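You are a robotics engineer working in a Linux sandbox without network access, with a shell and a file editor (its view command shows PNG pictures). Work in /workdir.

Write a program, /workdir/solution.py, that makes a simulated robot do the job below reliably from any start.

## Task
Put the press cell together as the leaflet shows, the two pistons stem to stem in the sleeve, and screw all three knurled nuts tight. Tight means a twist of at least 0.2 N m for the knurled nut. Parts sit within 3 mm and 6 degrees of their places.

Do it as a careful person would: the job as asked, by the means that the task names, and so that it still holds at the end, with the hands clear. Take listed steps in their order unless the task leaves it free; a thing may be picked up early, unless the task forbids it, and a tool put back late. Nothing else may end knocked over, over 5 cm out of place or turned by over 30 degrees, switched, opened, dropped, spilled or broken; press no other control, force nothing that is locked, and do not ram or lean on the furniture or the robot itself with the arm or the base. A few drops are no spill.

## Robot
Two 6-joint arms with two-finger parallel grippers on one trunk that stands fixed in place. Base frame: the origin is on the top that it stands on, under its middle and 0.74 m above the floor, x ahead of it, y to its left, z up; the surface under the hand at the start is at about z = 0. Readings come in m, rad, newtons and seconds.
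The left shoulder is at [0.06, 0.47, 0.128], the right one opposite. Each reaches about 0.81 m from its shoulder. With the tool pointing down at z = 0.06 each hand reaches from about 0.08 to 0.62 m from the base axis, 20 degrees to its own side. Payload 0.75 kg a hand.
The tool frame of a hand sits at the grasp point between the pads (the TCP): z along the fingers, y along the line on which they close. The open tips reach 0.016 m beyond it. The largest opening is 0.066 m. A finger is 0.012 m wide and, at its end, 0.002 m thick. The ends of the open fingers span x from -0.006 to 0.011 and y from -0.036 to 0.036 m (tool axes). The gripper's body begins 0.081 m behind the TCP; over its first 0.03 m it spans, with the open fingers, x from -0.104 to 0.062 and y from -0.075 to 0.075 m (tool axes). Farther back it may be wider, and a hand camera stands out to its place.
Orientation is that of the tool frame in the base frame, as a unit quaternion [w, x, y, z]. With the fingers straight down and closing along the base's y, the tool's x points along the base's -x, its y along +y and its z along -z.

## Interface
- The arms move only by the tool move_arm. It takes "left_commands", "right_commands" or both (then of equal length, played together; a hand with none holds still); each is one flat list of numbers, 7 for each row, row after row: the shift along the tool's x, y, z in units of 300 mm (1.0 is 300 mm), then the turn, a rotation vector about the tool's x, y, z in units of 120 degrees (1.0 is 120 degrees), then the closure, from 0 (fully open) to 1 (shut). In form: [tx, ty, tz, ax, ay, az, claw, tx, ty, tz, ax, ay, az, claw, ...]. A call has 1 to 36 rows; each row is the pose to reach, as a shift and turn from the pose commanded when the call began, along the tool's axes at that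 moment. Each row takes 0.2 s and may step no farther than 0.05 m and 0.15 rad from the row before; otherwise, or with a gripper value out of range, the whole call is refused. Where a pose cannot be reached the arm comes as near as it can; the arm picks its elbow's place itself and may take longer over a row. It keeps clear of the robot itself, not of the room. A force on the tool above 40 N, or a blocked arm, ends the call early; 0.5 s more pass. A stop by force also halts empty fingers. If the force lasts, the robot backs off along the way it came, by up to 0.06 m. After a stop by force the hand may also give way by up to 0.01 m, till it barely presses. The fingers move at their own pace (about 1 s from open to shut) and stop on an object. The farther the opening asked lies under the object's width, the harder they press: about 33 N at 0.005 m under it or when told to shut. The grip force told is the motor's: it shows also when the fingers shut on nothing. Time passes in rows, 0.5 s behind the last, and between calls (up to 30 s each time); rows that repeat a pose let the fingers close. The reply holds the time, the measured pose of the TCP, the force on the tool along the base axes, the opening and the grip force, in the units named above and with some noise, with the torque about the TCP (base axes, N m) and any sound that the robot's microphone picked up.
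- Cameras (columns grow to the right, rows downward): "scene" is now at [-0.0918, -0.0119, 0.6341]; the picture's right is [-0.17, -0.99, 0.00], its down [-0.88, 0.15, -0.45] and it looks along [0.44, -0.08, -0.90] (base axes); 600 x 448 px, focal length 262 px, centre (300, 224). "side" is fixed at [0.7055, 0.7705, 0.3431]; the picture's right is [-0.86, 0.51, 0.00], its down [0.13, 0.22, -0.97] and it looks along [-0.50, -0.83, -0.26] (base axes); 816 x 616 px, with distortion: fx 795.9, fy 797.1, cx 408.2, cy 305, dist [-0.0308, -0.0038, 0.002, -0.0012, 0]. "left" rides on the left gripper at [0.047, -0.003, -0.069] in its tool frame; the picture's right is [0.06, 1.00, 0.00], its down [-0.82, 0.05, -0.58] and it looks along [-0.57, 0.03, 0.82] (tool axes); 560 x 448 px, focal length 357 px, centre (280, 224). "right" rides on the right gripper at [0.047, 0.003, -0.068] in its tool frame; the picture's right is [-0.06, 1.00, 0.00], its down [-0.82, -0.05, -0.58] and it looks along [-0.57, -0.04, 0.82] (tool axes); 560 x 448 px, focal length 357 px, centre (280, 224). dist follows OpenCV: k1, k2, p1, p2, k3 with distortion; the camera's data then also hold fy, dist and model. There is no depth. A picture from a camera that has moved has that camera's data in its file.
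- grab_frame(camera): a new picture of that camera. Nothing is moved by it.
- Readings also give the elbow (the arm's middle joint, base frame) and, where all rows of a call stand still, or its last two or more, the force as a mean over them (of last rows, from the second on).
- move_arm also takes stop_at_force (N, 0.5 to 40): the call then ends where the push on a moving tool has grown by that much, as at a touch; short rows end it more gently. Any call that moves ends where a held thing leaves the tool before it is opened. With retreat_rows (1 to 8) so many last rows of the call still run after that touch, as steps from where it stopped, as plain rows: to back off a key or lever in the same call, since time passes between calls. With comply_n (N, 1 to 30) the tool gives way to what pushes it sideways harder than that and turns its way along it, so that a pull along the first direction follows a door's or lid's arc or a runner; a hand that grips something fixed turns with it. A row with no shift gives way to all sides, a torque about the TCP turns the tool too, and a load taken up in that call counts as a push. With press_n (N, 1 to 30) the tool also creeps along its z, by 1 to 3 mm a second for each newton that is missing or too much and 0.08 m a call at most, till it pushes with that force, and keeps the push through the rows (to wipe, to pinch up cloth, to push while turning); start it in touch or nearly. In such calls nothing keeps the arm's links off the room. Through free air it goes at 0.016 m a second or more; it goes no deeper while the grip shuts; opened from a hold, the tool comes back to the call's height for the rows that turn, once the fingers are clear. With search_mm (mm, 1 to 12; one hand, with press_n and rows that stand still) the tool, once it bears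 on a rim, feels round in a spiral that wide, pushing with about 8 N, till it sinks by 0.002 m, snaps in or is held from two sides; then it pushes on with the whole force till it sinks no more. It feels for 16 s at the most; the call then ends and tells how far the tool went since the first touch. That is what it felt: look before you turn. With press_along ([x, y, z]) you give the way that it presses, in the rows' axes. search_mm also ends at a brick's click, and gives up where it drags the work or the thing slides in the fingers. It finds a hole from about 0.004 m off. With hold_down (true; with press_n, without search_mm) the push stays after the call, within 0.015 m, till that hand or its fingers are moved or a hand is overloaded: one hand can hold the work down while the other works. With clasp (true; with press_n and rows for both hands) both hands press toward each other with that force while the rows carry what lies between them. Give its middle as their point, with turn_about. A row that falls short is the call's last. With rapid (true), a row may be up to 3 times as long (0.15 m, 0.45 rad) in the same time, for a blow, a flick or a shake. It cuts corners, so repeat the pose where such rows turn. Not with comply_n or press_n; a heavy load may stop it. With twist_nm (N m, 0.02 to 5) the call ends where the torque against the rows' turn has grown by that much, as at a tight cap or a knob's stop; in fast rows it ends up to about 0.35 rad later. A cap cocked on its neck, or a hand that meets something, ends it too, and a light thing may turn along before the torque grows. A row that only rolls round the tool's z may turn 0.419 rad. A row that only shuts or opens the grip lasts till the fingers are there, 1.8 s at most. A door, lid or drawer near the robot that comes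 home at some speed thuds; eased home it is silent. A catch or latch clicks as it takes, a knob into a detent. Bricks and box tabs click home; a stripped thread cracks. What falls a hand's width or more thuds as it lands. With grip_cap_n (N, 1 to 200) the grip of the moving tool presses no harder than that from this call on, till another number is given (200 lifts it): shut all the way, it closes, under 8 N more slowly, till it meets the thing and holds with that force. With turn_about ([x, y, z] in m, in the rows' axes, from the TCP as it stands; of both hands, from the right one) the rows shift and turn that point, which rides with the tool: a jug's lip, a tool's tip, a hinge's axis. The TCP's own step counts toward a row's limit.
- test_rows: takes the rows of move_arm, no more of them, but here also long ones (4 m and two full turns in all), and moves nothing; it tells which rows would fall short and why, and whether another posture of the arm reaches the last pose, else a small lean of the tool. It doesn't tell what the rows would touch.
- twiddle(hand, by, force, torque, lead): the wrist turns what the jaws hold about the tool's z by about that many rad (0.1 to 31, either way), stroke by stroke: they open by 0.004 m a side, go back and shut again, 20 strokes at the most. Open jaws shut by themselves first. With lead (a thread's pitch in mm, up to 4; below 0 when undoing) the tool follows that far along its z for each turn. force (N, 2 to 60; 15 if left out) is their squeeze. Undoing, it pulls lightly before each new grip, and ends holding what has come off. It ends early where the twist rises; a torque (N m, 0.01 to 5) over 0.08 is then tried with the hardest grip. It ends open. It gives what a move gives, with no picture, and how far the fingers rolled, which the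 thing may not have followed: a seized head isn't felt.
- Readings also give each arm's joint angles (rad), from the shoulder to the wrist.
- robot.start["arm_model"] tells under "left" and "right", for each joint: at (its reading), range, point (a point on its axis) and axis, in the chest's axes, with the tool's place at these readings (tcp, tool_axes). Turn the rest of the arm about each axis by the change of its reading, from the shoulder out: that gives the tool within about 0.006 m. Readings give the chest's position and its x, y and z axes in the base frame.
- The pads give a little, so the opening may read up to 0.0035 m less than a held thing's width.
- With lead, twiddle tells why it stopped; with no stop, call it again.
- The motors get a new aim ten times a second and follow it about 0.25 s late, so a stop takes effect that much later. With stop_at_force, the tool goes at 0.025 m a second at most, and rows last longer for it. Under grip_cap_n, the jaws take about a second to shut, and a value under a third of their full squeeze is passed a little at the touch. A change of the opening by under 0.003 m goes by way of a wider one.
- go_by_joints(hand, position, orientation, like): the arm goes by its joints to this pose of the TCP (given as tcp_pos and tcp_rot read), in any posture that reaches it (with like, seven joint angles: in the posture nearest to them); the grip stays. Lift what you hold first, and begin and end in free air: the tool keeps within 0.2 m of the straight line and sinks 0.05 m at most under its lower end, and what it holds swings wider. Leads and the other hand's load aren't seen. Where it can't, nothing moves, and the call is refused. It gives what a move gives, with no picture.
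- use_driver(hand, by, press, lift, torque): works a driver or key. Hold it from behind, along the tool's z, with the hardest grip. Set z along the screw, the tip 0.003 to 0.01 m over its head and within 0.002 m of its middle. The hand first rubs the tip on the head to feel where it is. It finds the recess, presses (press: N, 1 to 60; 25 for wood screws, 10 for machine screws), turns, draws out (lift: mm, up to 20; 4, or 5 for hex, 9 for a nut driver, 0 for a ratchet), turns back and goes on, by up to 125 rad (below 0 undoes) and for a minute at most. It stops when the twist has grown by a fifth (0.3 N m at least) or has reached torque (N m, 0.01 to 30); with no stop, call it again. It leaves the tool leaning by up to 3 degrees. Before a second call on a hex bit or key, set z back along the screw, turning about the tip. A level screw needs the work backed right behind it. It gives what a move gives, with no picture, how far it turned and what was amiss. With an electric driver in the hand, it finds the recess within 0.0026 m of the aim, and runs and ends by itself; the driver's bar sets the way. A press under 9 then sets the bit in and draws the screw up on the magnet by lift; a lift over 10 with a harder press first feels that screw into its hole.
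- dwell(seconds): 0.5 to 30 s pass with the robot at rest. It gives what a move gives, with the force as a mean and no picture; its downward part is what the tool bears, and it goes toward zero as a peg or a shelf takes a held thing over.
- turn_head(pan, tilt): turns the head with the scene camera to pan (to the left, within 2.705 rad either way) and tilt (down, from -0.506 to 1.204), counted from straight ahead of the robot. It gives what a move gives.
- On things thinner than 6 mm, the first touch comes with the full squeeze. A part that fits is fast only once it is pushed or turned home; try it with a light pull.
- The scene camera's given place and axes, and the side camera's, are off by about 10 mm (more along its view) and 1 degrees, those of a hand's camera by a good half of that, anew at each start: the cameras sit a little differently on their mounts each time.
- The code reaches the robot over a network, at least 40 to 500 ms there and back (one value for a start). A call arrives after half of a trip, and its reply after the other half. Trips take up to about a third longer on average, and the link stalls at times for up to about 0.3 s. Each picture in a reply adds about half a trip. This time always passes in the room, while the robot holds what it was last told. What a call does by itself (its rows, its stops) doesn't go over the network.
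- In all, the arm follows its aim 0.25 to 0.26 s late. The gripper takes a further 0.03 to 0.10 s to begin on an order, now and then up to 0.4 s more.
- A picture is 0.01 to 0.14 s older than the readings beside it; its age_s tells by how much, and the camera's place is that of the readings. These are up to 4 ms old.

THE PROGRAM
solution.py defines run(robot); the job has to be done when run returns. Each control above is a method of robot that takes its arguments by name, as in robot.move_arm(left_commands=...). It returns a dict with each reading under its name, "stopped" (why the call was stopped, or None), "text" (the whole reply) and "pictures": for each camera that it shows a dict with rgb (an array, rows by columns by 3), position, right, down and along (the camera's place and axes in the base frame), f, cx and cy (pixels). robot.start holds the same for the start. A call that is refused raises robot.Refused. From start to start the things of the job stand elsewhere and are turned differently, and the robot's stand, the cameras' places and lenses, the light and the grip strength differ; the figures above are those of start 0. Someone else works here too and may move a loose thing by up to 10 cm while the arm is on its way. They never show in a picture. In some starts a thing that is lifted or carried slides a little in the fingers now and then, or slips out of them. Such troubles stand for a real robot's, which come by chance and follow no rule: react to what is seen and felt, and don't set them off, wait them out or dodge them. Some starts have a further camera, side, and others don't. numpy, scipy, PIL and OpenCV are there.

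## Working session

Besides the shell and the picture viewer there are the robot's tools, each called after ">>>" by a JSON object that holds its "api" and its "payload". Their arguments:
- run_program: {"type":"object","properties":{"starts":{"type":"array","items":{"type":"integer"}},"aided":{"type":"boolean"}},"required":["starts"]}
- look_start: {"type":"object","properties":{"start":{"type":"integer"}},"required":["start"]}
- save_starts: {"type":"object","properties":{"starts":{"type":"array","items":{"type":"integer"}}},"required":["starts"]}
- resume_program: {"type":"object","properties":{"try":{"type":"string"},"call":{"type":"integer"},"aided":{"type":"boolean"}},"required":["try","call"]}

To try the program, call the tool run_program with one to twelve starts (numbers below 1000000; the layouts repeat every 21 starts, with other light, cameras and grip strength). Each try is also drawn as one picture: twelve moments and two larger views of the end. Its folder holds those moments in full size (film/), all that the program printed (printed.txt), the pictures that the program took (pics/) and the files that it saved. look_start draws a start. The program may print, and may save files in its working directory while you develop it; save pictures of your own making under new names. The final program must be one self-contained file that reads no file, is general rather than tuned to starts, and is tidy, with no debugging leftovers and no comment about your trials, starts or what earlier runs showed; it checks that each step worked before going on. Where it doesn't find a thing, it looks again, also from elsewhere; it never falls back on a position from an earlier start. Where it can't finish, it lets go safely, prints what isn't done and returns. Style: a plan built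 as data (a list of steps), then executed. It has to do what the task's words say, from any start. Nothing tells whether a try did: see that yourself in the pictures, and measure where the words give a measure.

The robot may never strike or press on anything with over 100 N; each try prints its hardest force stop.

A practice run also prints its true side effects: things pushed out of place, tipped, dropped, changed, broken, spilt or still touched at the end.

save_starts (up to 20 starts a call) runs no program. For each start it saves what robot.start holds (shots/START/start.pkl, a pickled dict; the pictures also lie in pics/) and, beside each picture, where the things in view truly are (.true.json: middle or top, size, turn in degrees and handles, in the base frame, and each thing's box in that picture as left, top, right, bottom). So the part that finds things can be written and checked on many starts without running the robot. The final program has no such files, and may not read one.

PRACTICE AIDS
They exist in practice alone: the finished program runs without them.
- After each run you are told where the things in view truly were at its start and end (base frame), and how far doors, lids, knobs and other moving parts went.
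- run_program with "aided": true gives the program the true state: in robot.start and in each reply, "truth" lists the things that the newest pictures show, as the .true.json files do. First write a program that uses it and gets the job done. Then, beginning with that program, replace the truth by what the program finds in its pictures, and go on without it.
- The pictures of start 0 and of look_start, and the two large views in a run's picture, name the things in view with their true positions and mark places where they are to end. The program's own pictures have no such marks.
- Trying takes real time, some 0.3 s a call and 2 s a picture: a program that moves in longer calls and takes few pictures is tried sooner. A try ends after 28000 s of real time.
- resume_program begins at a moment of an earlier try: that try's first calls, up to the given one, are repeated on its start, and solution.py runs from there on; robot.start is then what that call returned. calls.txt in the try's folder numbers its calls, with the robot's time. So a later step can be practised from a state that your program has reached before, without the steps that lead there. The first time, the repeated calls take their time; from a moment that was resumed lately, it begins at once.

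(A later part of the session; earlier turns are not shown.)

```bash
cd /workdir && cat src/40_vision.py src/45_finding.py
```

```text
# ---------------------------------------------------------------- measuring in pictures

LEVEL = np.eye(3)[:2]
# score: the share of the edge points that lie on an edge; weight: the pose's inverse covariance
Fit = namedtuple('Fit', 'pose score weight points', defaults=(0.0, np.zeros((6, 6)), 0))
SCORE = operator.attrgetter('score')


def tints(tone, among):
    """How much brighter and warmer each pixel is than the grey table, and whether it is free of green."""
    red, green, blue = np.moveaxis(np.log(tone + 1.0), -1, 0)
    plain = np.abs(green - (red + blue) / 2) < 0.045
    table = among & plain & (green > np.percentile(green[among], 70) - 0.25)
    return *(tint - np.median(tint[table] if table.any() else tint) for tint in (green, red - blue)), plain


class Picture:
    """A camera picture together with the camera's pose, as well as that is known."""

    def __init__(self, data):
        self.rgb = np.asarray(data['rgb'])
        self.focal, self.centre = data['f'], np.array([data['cx'], data['cy']]) - 0.5
        self.camera = rigid(pose(np.array([data['right'], data['down'], data['along']]).T, data['position']))
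        self.tone = cv2.GaussianBlur(np.sqrt(self.rgb.astype(np.float32) + 10) * 16, (0, 0), 0.7)
        self.grain = max(0.35, float(np.median(np.abs(self.tone[::3, 2:] - self.tone[::3, :-2]))) * 0.6)
        self.covered = np.zeros(self.rgb.shape[:2], np.uint8)
        self.solids = []                        # (shape, pose) of things that may stand in the way

    def pixels(self, points):
        seen = apply(inv(self.camera), points)
        return seen[..., :2] / np.maximum(seen[..., 2:], 1e-3) * self.focal + self.centre

    def ground(self, pixel, height=0.0):
        """Where the ray of a pixel meets a level plane."""
        ray = self.camera[:3, :3] @ np.append((pixel - self.centre) / self.focal, 1)
        return self.camera[:3, 3] + ray * (height - self.camera[2, 3]) / min(ray[2], -1e-3)

    def scale(self, at):
        """Pixels to the metre at a place."""
        return self.focal / max(0.05, point(inv(self.camera), at)[2])

    def cover(self, points, rim=4):
        """Leave out of all measuring what lies within the hull of these points."""
        points = points[apply(inv(self.camera), points)[:, 2] > 5 * MM]
        if len(points):
            hull = cv2.convexHull(self.pixels(points).round().astype(np.int32))
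            cv2.fillConvexPoly(self.covered, hull, 1)
            cv2.polylines(self.covered, [hull], True, 1, 2 * rim)

    def shows(self, pixels):
        height, width = self.covered.shape
        x, y = np.clip(pixels, 0, (width - 1, height - 1)).round().astype(int).T
        return (x > 2) & (y > 2) & (x < width - 3) & (y < height - 3) & (self.covered[y, x] == 0)

    def outline(self, shape, T, spacing=2.5):
        """The edge points of a shape at pose T that show, their pixels and the normals there."""
        eye = self.camera[:3, 3]
        points, along = shape.edges(point(inv(T), eye), spacing / self.scale(T[:3, 3]))
        placed = apply(T, points)
        pixels = self.pixels(placed)
        tangent = self.pixels(apply(T, points + along * 1e-4)) - pixels
        shown = self.shows(pixels) & (norm(tangent, axis=1) > 2e-5 * self.scale(T[:3, 3]))
        shown[shown] = in_sight(placed[shown], eye, self.solids)
        normals = tangent[shown] @ [[0, 1], [-1, 0]] / norm(tangent[shown], axis=1, keepdims=True)
        return points[shown], pixels[shown], normals

    def steps(self, pixels, normals, reach):
        """Offsets along the normals at which the colour steps, and how clearly (0 to 1)."""
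        offsets = np.arange(-reach - 1, reach + 1.1, 0.5)
        profile = 0
        for aside in (-1, 0, 1):
            at = (pixels + aside * normals @ [[0, 1], [-1, 0]])[:, None] + offsets[:, None] * normals[:, None]
            profile = profile + cv2.remap(self.tone, at.astype(np.float32), None, cv2.INTER_CUBIC,
                                          borderMode=cv2.BORDER_REPLICATE) / 3
        slope = np.sqrt(((profile[:, 2:] - profile[:, :-2])**2).mean(2))
        a, b, c = slope[:, :-2], slope[:, 1:-1], slope[:, 2:]
        peak = (b > a) & (b >= c)
        return (offsets[2:-2] + peak * 0.25 * (a - c) / np.minimum(a - 2 * b + c, -1e-6),
                peak * b**3 / (b**3 + (3.5 * self.grain)**3))

    def fit(self, shape, T, spread, frame=None, widths=(2.5, 1.5, 1.0, 0.7), start=None):
        """Lay a shape onto the picture's edges.

        T is where it is expected and spread how far off that may be: three shifts and three turns
        in the given frame, or else in the shape's own. widths are the search widths (px).
        """
        about = pose() if frame is None else inv(T) @ frame
        expected, T = T @ about, (T if start is None else start) @ about
        prior = np.diag(1 / np.square(spread))
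        for width in widths:
            points, pixels, normals = self.outline(shape, T @ inv(about))
            if len(points) < 8:
                return Fit(expected @ inv(about))
            points = apply(inv(about), points)
            offsets, clear = self.steps(pixels, normals, int(2.5 * width + 1.5))
            for _ in range(4):
                misses = offsets - ((self.pixels(apply(T, points)) - pixels) * normals).sum(1)[:, None]
                pulls = clear * np.exp(-0.5 * (misses / width)**2)
                pull, miss = pulls.max(1), misses[np.arange(len(points)), pulls.argmax(1)]
                trust = pull / (pull + 0.3) / max(width, 1.0)**2
                relative = inv(self.camera) @ T
                seen = apply(relative, points)
                change = (np.c_[normals, -(normals * seen[:, :2]).sum(1) / seen[:, 2]]
                          * self.focal / seen[:, 2:]) @ relative[:3, :3]
                J = np.c_[change, np.cross(points, change)]
                weight, off = J.T @ (J * trust[:, None]), to_six(inv(expected) @ T)
                held = prior * max(1.0, trust.sum() / 30)       # neighbouring points err together
                T = T @ from_six(np.linalg.solve(weight + held, J.T @ (trust * miss) - held @ off))
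        score = pull.sum() / (len(pull) + 5) - 0.004 * off @ prior @ off
        return Fit(rigid(T @ inv(about)), score, weight, len(pull))

    def best_fit(self, shape, T, spread, frame=None, starts=()):
        """The best of several fits, also from a little aside in each way that the shape is free to move."""
        about = pose() if frame is None else inv(T) @ frame
        best = max((self.fit(shape, T, spread, frame, start=start) for start in [T, *starts]), key=SCORE)
        for _ in range(4):
            firmness, ways = np.linalg.eigh(best.weight * np.outer(spread, spread) / max(best.points, 1))
            hops = [way * spread * min(1.5, 1.1 / np.sqrt(firm)) * sign
                    for firm, way in zip(firmness, ways.T) for sign in (1, -1) if firm > 0.1]
            before, best = best, max([best] + [
                self.fit(shape, T, spread, frame, (1.0, 0.7), best.pose @ about @ from_six(hop) @ inv(about))
                for hop in hops], key=SCORE)
            if best.score < before.score + 0.01:
                break
        return best

    def grain_lines(self):
        """The direction of the edge at each pixel, as a doubled angle, faded where there is none."""
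        gx, gy = (cv2.Sobel(self.tone, -1, *order) / 8 for order in ((1, 0), (0, 1)))
        field = np.dstack([(gx * gx - gy * gy).mean(2), (2 * gx * gy).mean(2)])
        return field / (norm(field, axis=2, keepdims=True) + (3 * self.grain)**2)

    def warmth(self):
        return tints(self.tone, self.covered == 0)[1]

    def search(self, shape, poses, reach, axes=LEVEL, count=3):
        """Try each pose at all shifts within reach (m) along two axes; the poses that match best."""
        step = max(0.6 * MM, reach / 25, 0.8 / self.scale(poses[0][:3, 3]))
        field = cv2.GaussianBlur(self.grain_lines * (self.covered == 0)[..., None], (0, 0),
                                 min(2.5, 0.7 * step * self.scale(poses[0][:3, 3])))
        offsets = np.arange(-int(reach / step), int(reach / step) + 1) * step
        shifts = np.stack(np.meshgrid(offsets, offsets), -1).reshape(-1, 2) @ axes
        moves, found = (shifts @ self.camera[:3, :3]).astype(np.float32).T[..., None], []
        for T in poses:
            points, _, normals = self.outline(shape, T)
            if len(points) < 8:
                continue
            some = slice(None, None, len(points) // 200 + 1)
            x, y, z = apply(inv(self.camera) @ T, points[some]).astype(np.float32).T[:, None] + moves
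            zoom, (a, b) = self.focal / np.maximum(z, 1e-3), normals[some].T
            lines = cv2.remap(field, x * zoom + float(self.centre[0]), y * zoom + float(self.centre[1]),
                              cv2.INTER_LINEAR)
            votes = (lines[..., 0] @ (a * a - b * b) + lines[..., 1] @ (2 * a * b)) / (len(a) + 5)
            peaks = votes >= cv2.dilate(votes.reshape(len(offsets), -1), np.ones((5, 5))).ravel()
            found += [(votes[k], shifts[k], T) for k in np.flatnonzero(peaks)]
        return [shifted(T, by) for _, by, T in sorted(found, key=lambda peak: -peak[0])[:count]]

    def locate(self, shape, poses, reach, spread):
        """The best fit of a thing that stands on the table within reach of one of these poses."""
        starts = self.search(shape, poses, reach) or poses[:1]
        start = max(starts, key=lambda T: self.fit(shape, T, spread, pose(p=T[:3, 3])).score)
        return self.best_fit(shape, start, spread, pose(p=start[:3, 3]))

    def track(self, shape, T, spread, frame=None):
        """The best fit of a thing that is expected at T."""
        starts = self.search(shape, [T], 2 * MM + 2 * max(spread[:3]), self.camera[:3, :2].T)
        return self.best_fit(shape, T, spread, pose(p=T[:3, 3]) if frame is None else frame, starts)


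# ---------------------------------------------------------------- finding things in pictures

SEEN = 0.45                                     # the least score of a fit that is believed
ON_TABLE = np.array([10 * MM, 10 * MM, 1.5 * MM, 0.006, 0.006, 0.3])    # how far off a thing may stand
# bounds on how much warmer than the table a part looks, at the 25th and the 90th percentile of its pixels
WARMTH = {'nut': ((-0.1, 0.36), (1, 2)), 'sleeve': ((0.1, 0.15), (0.4, 0.45)), 'plate': ((-2, -2), (-0.2, 0.1))}
GREY = ((-0.15, -0.1), (0.13, 0.2))
SHOULDERS = np.array([Build(side).root[:3, 3] * [1, 1, 0] for side in SIDE])
LEAFLET_CORNERS = np.array([(x * LEAFLET_HALF_WIDTH, y, z) for x in (-1, 1) for y, z in (
    (0, 0), (LEAFLET_HEIGHT / np.tan(LEAFLET_SLOPE), LEAFLET_HEIGHT))])
LEAFLET_STAND = np.vstack([LEAFLET_CORNERS, LEAFLET_CORNERS[::2] + (0, LEAFLET_DEPTH, 0)])


def lattice(gap, height=0.0):
    """Level places round the robot, in rows and columns, and which of them an arm can reach."""
    x, y = np.meshgrid(np.arange(-0.2, 0.76, gap), np.arange(-0.8, 0.81, gap))
    places = np.dstack([x, y, np.full(x.shape, height)])
    return places, norm(places[:, :, None] - SHOULDERS, axis=-1).min(-1) < 0.72


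def find_leaflet(picture):
    """The leaflet's pose: where its sheet covers the most of cream and the least of table and floor."""
    bright, warm, plain = tints(picture.tone, picture.covered == 0)
    cream = plain & (warm + 0.4 * bright > 0.075) & (warm > 0.02) & (warm < 0.2)
    cream = cv2.morphologyEx(cream.astype(np.uint8), cv2.MORPH_CLOSE, np.ones((5, 5)))
    evidence = np.where(cream, 1, np.where(plain & (bright < -0.2), 0, -1)).astype(np.float32)

    def stand(x, y, angle):
        return pose(turn(2, angle), [x, y, 0]) @ pose(p=-LEAFLET_CORNERS.mean(0) * [1, 1, 0])

    def covers(place):
        sheet = np.zeros_like(cream)
        corners = picture.pixels(apply(stand(*place), LEAFLET_CORNERS))
        cv2.fillConvexPoly(sheet, cv2.convexHull(np.clip(corners, -2000, 2000).round().astype(np.int32)), 1)
        return cv2.mean(evidence, sheet)[0] * cv2.countNonZero(sheet)

    densest = cv2.minMaxLoc(cv2.GaussianBlur(cream.astype(np.float32), (0, 0), 40, borderType=cv2.BORDER_CONSTANT))[3]
    middle = picture.ground(np.array(densest), LEAFLET_HEIGHT / 2)
    places = [np.array([*middle[:2], angle]) for angle in np.arange(0, 360, 30) * DEG]
    for scale, keep in zip(0.7**np.arange(11), [12, 8, 6, 4, 3, 2, 2, 1, 1, 1, 1]):
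        steps = DICE.normal(0, [0.05, 0.05, 0.25], (50, 3)) * scale
        places = sorted((max([place, *(place + steps)], key=covers) for place in places), key=covers)[-keep:]
    return stand(*places[0]) if covers(places[0]) > 0.02 * picture.scale(middle)**2 else None


def best_base(picture):
    """The best fit of the base anywhere within reach."""
    places, near = lattice(0.16)
    starts = [start for place in places[near & (norm(places, axis=-1) > 0)]
              for start in picture.search(BASE, pose(turn(2, np.arange(0, 120, 10) * DEG), place), 0.085, count=1)]
    fits = [picture.fit(BASE, start, ON_TABLE * [1, 1, 6, 3, 3, 1]) for start in starts
            if drum_distance(start[:3, 3], np.array(FIXTURES)).min() > 0.03]
    return max(fits, key=merit, default=Fit(pose()))


def blobs(picture):
    """Places where something small stands out from the table, the plainest first."""
    places, near = lattice(2.5 * MM, 8 * MM)
    pixels = picture.pixels(places).astype(np.float32)
    shown = picture.shows(pixels.reshape(-1, 2)).reshape(near.shape)
    if not (shown & near).any():
        return []
    top = cv2.remap(np.clip(picture.tone * 0.95, 0, 255).astype(np.uint8), pixels, None, cv2.INTER_LINEAR)
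    fill = cv2.blur(top * shown[..., None].astype(np.float32), (41, 41)) / (
        cv2.blur(shown.astype(np.float32), (41, 41))[..., None] + 1e-4)
    ground = cv2.medianBlur(np.where(shown[..., None], top, fill).astype(np.uint8), 41)
    bright, _, plain = tints(ground, shown & near)
    sharp = cv2.morphologyEx(picture.tone, cv2.MORPH_GRADIENT, np.ones((5, 5))) - 6 * picture.grain
    contrast = np.maximum(norm(top.astype(np.float32) - ground, axis=2),
                          2 * cv2.remap(sharp.mean(2), pixels, None, cv2.INTER_LINEAR))
    spot = cv2.GaussianBlur(np.minimum(contrast, 40) * shown, (0, 0), 3.5)
    ring = cv2.circle(np.zeros((29, 29), np.uint8), (14, 14), 14, 1)
    line = np.max([np.minimum(np.roll(spot, step, (0, 1)), np.roll(spot, -step, (0, 1)))
                   for step in np.argwhere(ring[:15]) - 14], 0)
    table = shown & plain & (bright > -0.25)
    blue = tints(top, shown & near)[1] < -0.18
    salience = ((spot - 0.4 * cv2.dilate(spot, ring) - 0.3 * line + 10 * blue)
                * cv2.GaussianBlur(1.0 * table, (0, 0), 6) * (table & near))
    peaks = (spot >= cv2.dilate(spot, np.ones((17, 17)))) & (salience > 7)
    return list(places[peaks][np.argsort(-salience[peaks])])


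def merit(fit):
    """How much of a picture a fit explains."""
    return (fit.score - 0.3) * fit.points


def attitudes(kind, spot, tilt):
    """The poses, in all bearings that look different, of a part that rests at a spot with this tilt."""
    bearings = range(0, 120, 6) if kind == 'plate' else range(0, 360, 12) if tilt % 180 else [0]
    return np.array([resting(kind, spot, tilt, bearing * DEG) for bearing in bearings])


def coloured_like(picture, kind, at):
    """Whether a picture has the colour of this kind of part at a pose."""
    shape, (low, high) = SHAPES[kind], WARMTH.get(kind, GREY)
    pixels = picture.pixels(apply(at, 0.8 * shape.cloud + 0.1 * shape.height * UP))
    x, y = pixels[picture.shows(pixels)].round().astype(int).T
    warmth = np.percentile(picture.warmth[y, x], [25, 90]) if len(x) > 0.7 * len(pixels) else np.nan
    return np.all(np.less(low, warmth) & np.less(warmth, high))


def right_way_up(picture, kind, at):
    """A fitted pose, turned over if it is that of a standing cup whose top face says otherwise:
    an open one shows its far wall as a dark band between floor and rim."""
    eye, face = picture.camera[:3, 3], Part(kind, at).middle + SHAPES[kind].height / 2 * UP
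    if kind != 'cup' or abs(at[2, 2]) < 0.9 or (eye - face)[2] < 0.37 * norm(eye - face):
        return at
    rays = np.array([face + r * flat(heading(face - eye) + a)
                     for a in np.linspace(-0.9, 0.9, 15) for r in np.arange(-6, 19, 0.4) * MM])
    pixels = picture.pixels(rays).astype(np.float32)
    shown = (picture.shows(pixels) & in_sight(rays, eye, picture.solids)).reshape(15, -1).all(1)
    if shown.sum() < 5:
        return at
    tone = np.log(cv2.remap(picture.tone, pixels.reshape(15, -1, 2)[shown], None, cv2.INTER_LINEAR).mean(2))
    banks = np.minimum(np.maximum.accumulate(tone, 1), np.maximum.accumulate(tone[:, ::-1], 1)[:, ::-1])
    hollow = np.median((banks - tone).max(1)) > 0.07
    log('    hollow %.3f' % np.median((banks - tone).max(1)), 'FLIPPED' if hollow != (at[2, 2] > 0) else '')  # dev
    return at if hollow == (at[2, 2] > 0) else at @ upside_down(kind)


def identify(picture, spot, thorough):
    """The part that rests at about this spot, or None. Unless thorough, only a plain one that stands upright."""
    found = []
    for lying in (False, True)[:1 + thorough]:
        for kind, shape in SHAPES.items():
            for tilt in (tilt for tilt in TILTS[kind] if bool(tilt % 180) == lying):
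                starts = picture.search(shape, attitudes(kind, spot, tilt), max(shape.height, shape.radius),
                                        count=16 if lying else 3)
                fits = [picture.fit(shape, T, ON_TABLE, pose(p=T[:3, 3]))
                        for T in starts if coloured_like(picture, kind, T)]
                favour = 1.3 if (kind, tilt) == ('cup', 0) else 1.0     # a white cup's hollow shows only faintly
                found += [(merit(fit) * favour, fit.score, Part(kind, fit.pose)) for fit in fits if fit.score > 0.5]
        worth, score, part = max(found, key=lambda entry: entry[0], default=(0, 0, None))
        identify.note = ' '.join('%s%.0f:%.2f/%.0f' % (p.kind[:3], p.pose[2, 2], s, w) for w, s, p in sorted(found, key=lambda e: -e[0])[:5])  # dev
        if score > (0.7 if thorough else 0.6) and worth > 12:
            return part
    return part if thorough and worth > 10 else None
```

```bash
cd /workdir && cat src/00_head.py src/10_kin.py src/20_shapes.py src/21_parts.py
```

```text
"""Assemble the press cell as the leaflet shows and screw its three nuts tight."""
import functools
import itertools
import operator
from collections import Counter, namedtuple

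import cv2
import numpy as np
from scipy.optimize import least_squares
from scipy.spatial.transform import Rotation

MM = 0.001
DEG = np.pi / 180
UP = np.array([0.0, 0.0, 1.0])
DICE = np.random.default_rng(0)
norm = np.linalg.norm


class Trouble(Exception):
    """A step did not work; the message tells what was seen or felt."""


# ---------------------------------------------------------------- poses

def turn(axis, angle):
    """Rotation matrices about axis 0, 1 or 2, for one angle or an array of them."""
    c, s = np.cos(angle), np.sin(angle)
    i, j = (axis + 1) % 3, (axis + 2) % 3
    R = np.zeros(np.shape(angle) + (3, 3))
    R[..., axis, axis] = 1
    R[..., i, i], R[..., i, j], R[..., j, i], R[..., j, j] = c, -s, s, c
    return R


def pose(R=np.eye(3), p=(0.0, 0.0, 0.0)):
    T = np.zeros(np.broadcast_shapes(np.shape(R)[:-2], np.shape(p)[:-1]) + (4, 4))
    T[..., :3, :3], T[..., :3, 3], T[..., 3, 3] = R, p, 1
    return T


def inv(T):
    R = np.swapaxes(T[..., :3, :3], -1, -2)
    return pose(R, -(R @ T[..., :3, 3:])[..., 0])


def shifted(T, by):
    return pose(p=by) @ T


def apply(T, points):
    return points @ np.swapaxes(T[..., :3, :3], -1, -2) + T[..., None, :3, 3]


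def point(T, p):
    return T[..., :3, :3] @ np.asarray(p, float) + T[..., :3, 3]


def rotvec(R):
    return Rotation.from_matrix(R).as_rotvec()


def rotmat(v):
    return Rotation.from_rotvec(v).as_matrix()


def to_six(T):
    return np.concatenate([T[..., :3, 3], rotvec(T[..., :3, :3])], -1)


def from_six(x):
    return pose(rotmat(x[..., 3:]), x[..., :3])


def rigid(T):
    """A pose freed of rounding errors."""
    return from_six(to_six(T))


def wrap(angle, period=2 * np.pi):
    return (angle + period / 2) % period - period / 2


def heading(v):
    return np.arctan2(v[1], v[0])


def flat(angle):
    return np.array([np.cos(angle), np.sin(angle), 0.0])


def levelled(T):
    """A pose set down flat on the table."""
    return pose(turn(2, heading(T[:3, 0])), T[:3, 3] * [1, 1, 0])


def swing(a, b):
    """The smallest rotation that takes direction a to direction b."""
    axis = np.cross(a, b)
    return rotmat(axis / (norm(axis) + 1e-12) * np.arctan2(norm(axis), np.dot(a, b)))


# ---------------------------------------------------------------- the robot's build

SIDE = {'left': 1.0, 'right': -1.0}
UPPER_ARM, ELBOW_BEND, FOREARM, HAND = 0.30585, 0.19595, 0.3, 0.1997
LOW = np.array([-3.054, -1.815, 0.035, -3.054, -1.832, -3.054])
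HIGH = np.array([3.054, 1.221, 3.106, 3.054, 2.199, 3.054])
WRIST_TO_TOOL = turn(1, np.pi / 2)
OPEN = 0.066
TIP = np.array([3.0, 0.0, 16.5]) * MM       # middle of the finger ends, tool frame


class Build:
    """An arm's geometry: the pose of its shoulder, and the true angles where its joints read zero."""

    def __init__(self, side, root=None, zeros=np.zeros(6)):
        self.side, self.sign, self.zeros = side, -SIDE[side], zeros
        self.root = pose(p=[0.06, 0.47 * SIDE[side], 0.128]) if root is None else root

    def chain(self, q):
        """Points on the six joint axes, the axes and the tool pose, for joint readings q (..., 6)."""
        q, s = np.moveaxis(q + self.zeros, -1, 0), self.sign
        waist = self.root[:3, :3] @ turn(2, s * q[0])
        fore = waist @ turn(1, q[1] + q[2] - np.pi / 2)
        rolled = fore @ turn(0, s * q[3])
        R = rolled @ turn(1, q[4]) @ turn(0, s * q[5]) @ WRIST_TO_TOOL
        elbow = self.root[:3, 3] + (waist @ turn(1, q[1] + ELBOW_BEND))[..., 2] * UPPER_ARM
        wrist = elbow + fore[..., 0] * FOREARM
        shoulder = np.broadcast_to(self.root[:3, 3], elbow.shape)
        points = np.stack([shoulder, shoulder, elbow, wrist, wrist, wrist], -2)
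        axes = np.stack([s * waist[..., 2], waist[..., 1], waist[..., 1],
                         s * fore[..., 0], rolled[..., 1], s * R[..., 2]], -2)
        return points, axes, pose(R, wrist + R[..., 2] * HAND)

    def tool(self, q):
        return self.chain(q)[2]

    def joints(self, T, branch):
        """Joint readings for tool poses T with the wrist bent down (branch 1) or up (-1); nan if too far."""
        T, s = inv(self.root) @ T, self.sign
        w = T[..., :3, 3] - T[..., :3, 2] * HAND
        out, far = np.hypot(w[..., 0], w[..., 1]), norm(w, axis=-1)
        with np.errstate(invalid='ignore'):
            at_root = np.arccos((UPPER_ARM**2 + far**2 - FOREARM**2) / (2 * UPPER_ARM * far))
            at_elbow = np.arccos((UPPER_ARM**2 + FOREARM**2 - far**2) / (2 * UPPER_ARM * FOREARM))
        waist = np.arctan2(w[..., 1], w[..., 0])
        lift = np.arctan2(out, w[..., 2]) - at_root - ELBOW_BEND
        bend = np.pi - at_elbow + ELBOW_BEND
        M = turn(1, np.pi / 2 - lift - bend) @ turn(2, -waist) @ T[..., :3, :3] @ WRIST_TO_TOOL.T
        return np.stack([s * waist, lift, bend,
                         s * np.arctan2(branch * M[..., 1, 0], -branch * M[..., 2, 0]),
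                         branch * np.arccos(np.clip(M[..., 0, 0], -1, 1)),
                         s * np.arctan2(branch * M[..., 0, 1], branch * M[..., 0, 2])], -1) - self.zeros

    def joints_near(self, T, q):
        """The joint readings for T that lie nearest to q."""
        steps = wrap(np.array([self.joints(T, branch) for branch in (1, -1)]) - q)
        step = steps[np.argmin(norm(steps, axis=1))]
        bend = q[4] + step[4] + self.zeros[4]
        if abs(bend) < 0.03:                # straight wrist: only the sum of the two rolls counts
            step[3:] = 0, step[4] + bend * (np.cos(step[3]) - 1), wrap(step[3] + step[5])
        return q + step

    def weight_torques(self, q):
        """The torques (N m) that the arm's own weight puts on its joints."""
        points, axes, T = self.chain(q)
        root, elbow, wrist = points[..., 0, :], points[..., 2, :], points[..., 3, :]
        masses = [(0.8, root + 0.7 * (elbow - root), 2), (0.85, elbow + 0.62 * (wrist - elbow), 3),
                  (0.25, point(T, [0, 0, -0.13]), 5), (0.6, point(T, [-0.025, 0, -0.09]), 6)]
        return sum((np.cross(at[..., None, :] - points, -9.81 * kg * UP) * axes).sum(-1)
                   * (np.arange(6) < joints) for kg, at, joints in masses)


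def joint_room(q):
    return np.nan_to_num(np.minimum(q - LOW, HIGH - q).min(-1), nan=-1.0)


def comfortable(q, room=0.1):
    """Whether postures are clear of the joints' ends, of a straight elbow and of a straight wrist."""
    return (joint_room(q) > room) & (q[..., 2] > 0.4) & (np.abs(q[..., 4]) > 0.14 + room)


def skin(sections, gap=6.0):
    """Points on a body given by rectangular sections (x0, x1, y0, y1, mm behind the finger ends)."""
    def span(a, b, length):
        return np.linspace(a, b, int(np.ceil(length / gap)) + 1)

    sections, points = np.array(sections, float), []
    for a, b in zip(sections, sections[1:]):
        for x0, x1, y0, y1, back in span(a, b, np.abs(b - a).max()):
            points += [(x, y, -back) for x in span(x0, x1, x1 - x0) for y in span(y0, y1, y1 - y0)
                       if x in (x0, x1) or y in (y0, y1) or back == sections[0, 4]]
    return np.unique(points, axis=0) * MM + TIP * UP


FINGER = skin([(-2, 8, 0, 2, 0), (-20, 20, 5, 24.5, 50), (-27, 27, 7, 26, 66), (-20, 20, 8, 26.5, 90)], 5.0)
PALM = np.vstack([
    skin([(-17, 19, -75, 75, 91), (-17, 19, -75, 75, 115)], 7.0),                       # rail
    skin([(-32, 32, -60, 60, 108), (-32, 32, -60, 60, 115)], 8.0),                      # back plate
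    skin([(-39, -24, -15, 15, 103), (-39, -24, -15, 15, 120)]),                         # motor
    skin([(-104, -39, -24, 24, 113), (-116, -39, -24, 24, 140), (-80, -39, -24, 24, 156)], 8.0),
    skin([(17, 40, -3, 3, 99), (17, 40, -3, 3, 105)]),                                  # camera stalk
    skin([(52, 56, -9, 9, 90), (39, 62, -9, 9, 100), (48, 52, -9, 9, 111)])])           # camera
HAND_BALLS = np.array([                                                                 # x, y, z, radius
    (0, -60, -87, 27), (0, 60, -87, 27), (0, -25, -87, 36), (0, 25, -87, 36), (50, 0, -84, 16),
    (-88, 0, -117, 36), (-45, 0, -110, 30), (-8, 0, -125, 36), (-8, 0, -160, 42)]) * MM
FINGER_BALLS = np.array([(3, 3, 8, 11), (2, 8, -10, 17), (0, 14, -32, 25), (0, 17, -55, 31)]) * MM


def both_fingers(finger, width):
    one = finger + np.eye(finger.shape[1])[1] * width / 2
    return np.vstack([one, one * (1 - 2 * np.eye(finger.shape[1])[1])])


@functools.lru_cache
def hand_patches(width):
    """The hand's outline in small patches of points, with the centre and radius of each patch."""
    points = np.vstack([PALM, both_fingers(FINGER, width)])
    cell = np.unique(points // (22 * MM), axis=0, return_inverse=True)[1].ravel()
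    patches = np.array([np.resize(points[cell == k], (np.bincount(cell).max(), 3)) for k in range(cell.max() + 1)])
    centres = (patches.min(1) + patches.max(1)) / 2
    return patches, centres, norm(patches - centres[:, None], axis=2).max(1)

# ---------------------------------------------------------------- the parts' shapes

class Shape:
    """Turned bodies with upright axes, given in mm.

    A turned body is (x, y, profile); the profile lists (radius, z) with the solid on its left.
    """

    def __init__(self, bodies):
        self.walls = np.array([(x, y, *a, *b) for x, y, profile in bodies
                               for a, b in zip(profile, profile[1:])], float) * MM
        self.height = self.walls[:, [3, 5]].max()
        rims = np.unique(np.vstack([self.walls[:, :4], self.walls[:, [0, 1, 4, 5]]]), axis=0)
        self.rims = rims[rims[:, 2] > 0]
        self.cloud = self.creases(4 * MM)[0]
        self.radius = norm(self.cloud[:, :2], axis=1).max()

    def creases(self, gap):
        """Points on all sharp edges, and the edges' directions there."""
        lines = []
        for x, y, r, z in self.rims:
            a = np.linspace(0, 2 * np.pi, max(8, int(2 * np.pi * r / gap)), endpoint=False)
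            lines.append((np.c_[x + r * np.cos(a), y + r * np.sin(a), z + 0 * a], np.c_[-np.sin(a), np.cos(a), 0 * a]))
        return joined(lines)

    def edges(self, eye, gap):
        """The edges that show from the eye: the contour, and more sparsely the creases within it."""
        lines = [self.creases(gap)]
        for x, y, r, foot, r_top, top in self.walls:
            far = np.hypot(eye[0] - x, eye[1] - y)
            if r == r_top and top > foot and far > 1.1 * r:
                for a in heading(eye[:2] - (x, y)) + np.arccos(r / far) * np.array([-1, 1]):
                    lines.append(polyline(np.array([(x, y, foot), (x, y, top)]) + r * flat(a), gap))
        points, along = joined(lines)
        shown = ~self.hides(points, eye)
        spare = shown & (np.arange(len(points)) % 3 > 0) & (along[:, 2] == 0)
        shown[spare] = ~self.hides(points[spare] + (points[spare] - eye) * 0.5 * MM / norm(eye), eye)
        return points[shown], along[shown]

    def hides(self, points, eye):
        """Whether a turned body stands between each point and the eye."""
        x, y, r0, z0, r1, z1 = self.walls.T
        length = np.hypot(r1 - r0, z1 - z0)
        a, b = (z1 - z0) / length, (r0 - r1) / length
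        ray = (eye - points) / norm(eye - points, axis=1, keepdims=True)
        ox, oy, oz, (vx, vy, vz) = points[:, :1] - x, points[:, 1:2] - y, points[:, 2:] - z0, ray.T[..., None]
        c0, c1 = a * r0 - b * oz, -b * vz
        square = a * a * (vx * vx + vy * vy) - c1 * c1 + 1e-15
        half = a * a * (ox * vx + oy * vy) - c0 * c1
        root = np.sqrt(np.maximum(half * half - square * (a * a * (ox * ox + oy * oy) - c0 * c0), 0))
        t = np.stack([-half - root, root - half]) / square
        dr, dz = np.hypot(ox + t * vx, oy + t * vy) - r0, oz + t * vz
        run = a * dz - b * dr
        return ((t > 0.3 * MM) & (t < norm(eye - points, axis=1, keepdims=True))
                & (np.abs(a * dr + b * dz) < 1e-6) & (run > 0) & (run < length)).any((0, 2))


class Plate(Shape):
    """A flat plate with an outline that is wholly in sight from its middle, and round holes; in mm."""

    def __init__(self, outline, thickness, holes, bore):
        self.corners = np.array([(*corner, 0) for corner in outline + outline[:1]]) * MM
        super().__init__([(x, y, [(bore, thickness), (0, 0)]) for x, y in holes])

    def creases(self, gap):
        return joined([super().creases(gap)] + [polyline(self.corners + z * UP, gap) for z in (0, self.height)])

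    def edges(self, eye, gap):
        points, along = self.creases(gap)
        shown = (points[:, 2] > self.height / 2) | ((np.cross(along, UP) * (eye - points)).sum(1) > 0)
        return points[shown], along[shown]

    def hides(self, points, eye):
        edge = polyline(self.corners, 2 * MM)[0]
        share = (np.array([[0], [self.height]]) - points[:, 2]) / (eye[2] - points[:, 2] + 1e-9)
        x, y, _ = np.moveaxis(points + share[..., None] * (eye - points), -1, 0)
        extent = np.interp(np.arctan2(y, x), heading(edge.T), norm(edge, axis=1), period=2 * np.pi)
        return ((share > 0) & (share < 1) & (np.hypot(x, y) < extent)).any(0)


def joined(lines):
    return tuple(np.vstack(column) for column in zip(*lines))


def polyline(corners, gap):
    """Evenly spread points on a chain of straight lines, and the lines' directions there."""
    lines = []
    for a, b in zip(corners, corners[1:]):
        count = max(1, int(norm(b - a) / gap))
        lines.append((a + (np.arange(count)[:, None] + 0.5) / count * (b - a),
                      np.tile((b - a) / norm(b - a), (count, 1))))
    return joined(lines)


class Lines:
    """A thing known by some straight edges that always show."""

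    def __init__(self, *chains):
        self.chains = [np.array(corners, float) for corners in chains]

    def edges(self, eye, gap):
        return joined([polyline(corners, gap) for corners in self.chains])


class Group:
    """Shapes that stand together, each at its pose."""

    def __init__(self, members):
        self.members = members

    def edges(self, eye, gap):
        lines = []
        for shape, at in self.members:
            points, along = shape.edges(point(inv(at), eye), gap * norm(eye - at[:3, 3]) / norm(eye))
            points, along = apply(at, points), along @ at[:3, :3].T
            shown = in_sight(points, eye, [member for member in self.members if member[1] is not at])
            lines.append((points[shown], along[shown]))
        return joined(lines)


def in_sight(points, eye, solids):
    """Which points are hidden from the eye by none of the solids, each a shape and its pose."""
    shown = np.ones(len(points), bool)
    for solid, at in solids:
        shown[shown] = ~solid.hides(apply(inv(at), points[shown]), point(inv(at), eye))
    return shown


def turned(*profile):
    return Shape([(0, 0, profile)])


def tube(bore, r, top):
    return turned((bore + 1.25, 0), (r - 0.5, 0), (r, 0.6), (r, top - 0.6), (r - 0.5, top), (bore + 1.25, top),
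                  (bore, top - 1.4), (bore, 1.4), (bore + 1.25, 0))


POSTS = np.array([44 * flat((90 + 120 * k) * DEG)[:2] for k in range(3)])       # mm
POST = [(3.85, 14), (3.85, 94.3), (7.55, 94.3), (7.55, 102.3), (3.85, 102.3), (3.85, 123.4), (3.1, 124.3),
        (0, 124.3)]
PLATE_THIRD = [(50, -10.6), (54.6, -6), (54.6, 6), (50, 10.6)] + [
    21 * flat(a * DEG)[:2] for a in np.linspace(30.3, 89.7, 6)]
BASE = Shape([(0, 0, [(0, 3), (54.9, 3), (54.9, 13), (54, 14), (0, 14)])] + [(x, y, POST) for x, y in POSTS])
SHAPES = {
    'cup': turned((0, 0), (19.1, 0), (20, 0.9), (20, 11.35), (19.5, 12), (16.35, 12), (15.3, 10.85),
                  (15.3, 8.3), (0, 8.3)),
    'piston': turned((0, 0), (14.1, 0), (15, 1), (15, 13), (14.1, 14), (6, 14), (6, 35), (5.1, 36), (0, 36)),
    'sleeve': tube(6.2, 12, 40),
    'jacket': tube(12.3, 19, 30),
    'nut': turned((0, 0), (8, 0), (8, 6.2), (12.8, 6.2), (12.8, 18), (4.4, 18), (0, 7)),
    'plate': Plate([turn(2, heading(post))[:2, :2] @ corner for post in POSTS for corner in PLATE_THIRD],
                   12, POSTS, 6),
}
FINGER_EDGES = Lines(*[
    (np.array(edge) * MM + TIP + (0, OPEN / 2, 0)) * (1, side, 1) for side in (-1, 1)
    for edge in ([(5.3, 2.31, -1.5), (12.13, 17.74, -36)], [(-5.46, 0.15, -1.5), (-23.07, 5.05, -50)],
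                 [(-3.6, 0, 0), (3.7, 0, 0)])])
# The tilts (degrees) at which a part can rest on the table; a piston can also rest on head and stem.
TILTS = {'cup': (0, 180, 90), 'piston': (0, 180, 90, 112.2), 'sleeve': (0, 90), 'jacket': (0, 90),
         'nut': (0, 180, 90), 'plate': (0,)}


def lowest(kind, at):
    return apply(at, SHAPES[kind].cloud)[:, 2].min()


def resting(kind, spot, tilt, bearing=0.0):
    """The pose of a part that rests on the table with its middle over a spot."""
    T = pose(turn(2, bearing) @ turn(1, tilt * DEG), [*spot[:2], 0]) @ pose(p=-SHAPES[kind].height / 2 * UP)
    return shifted(T, -lowest(kind, T) * UP)


def upside_down(kind):
    return pose(turn(1, np.pi), SHAPES[kind].height * UP)


def symmetries(kind):
    """Moves that bring a part onto itself."""
    spins = pose(turn(2, np.arange(0, 360, 120 if kind == 'plate' else 6) * DEG))
    return np.vstack([spins, spins @ upside_down(kind)]) if kind in ('sleeve', 'jacket') else spins


def drums_round(shape, at):
    """Upright drums (x, y, radius, foot, top) that contain a shape."""
    if not isinstance(shape, Plate) and abs(at[2, 2]) > 0.995:
        return [(*point(at, (x, y, z0))[:2], r, *sorted(point(at, (x, y, z))[2] for z in (z0 - MM, z1 + MM)))
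                for x, y, r, z0, r1, z1 in shape.walls if r == r1 and z1 > z0]
    cloud, middle = apply(at, shape.cloud), point(at, shape.height / 2 * UP)[:2]
    return [(*middle, norm(cloud[:, :2] - middle, axis=1).max(), cloud[:, 2].min(), cloud[:, 2].max())]


class Part:
    def __init__(self, kind, at):
        self.kind, self.pose = kind, at
        self.shape = SHAPES[kind]
        self.seated = False
        self.doubtful = False                   # it did not behave as it was seen, and has to be made out anew
        self.threaded = False                   # a nut that has taken its thread cannot be lifted
        self.twist = 0.0                        # N m with which a nut has been pulled up

    @property
    def middle(self):
        return point(self.pose, self.shape.height / 2 * UP)
```

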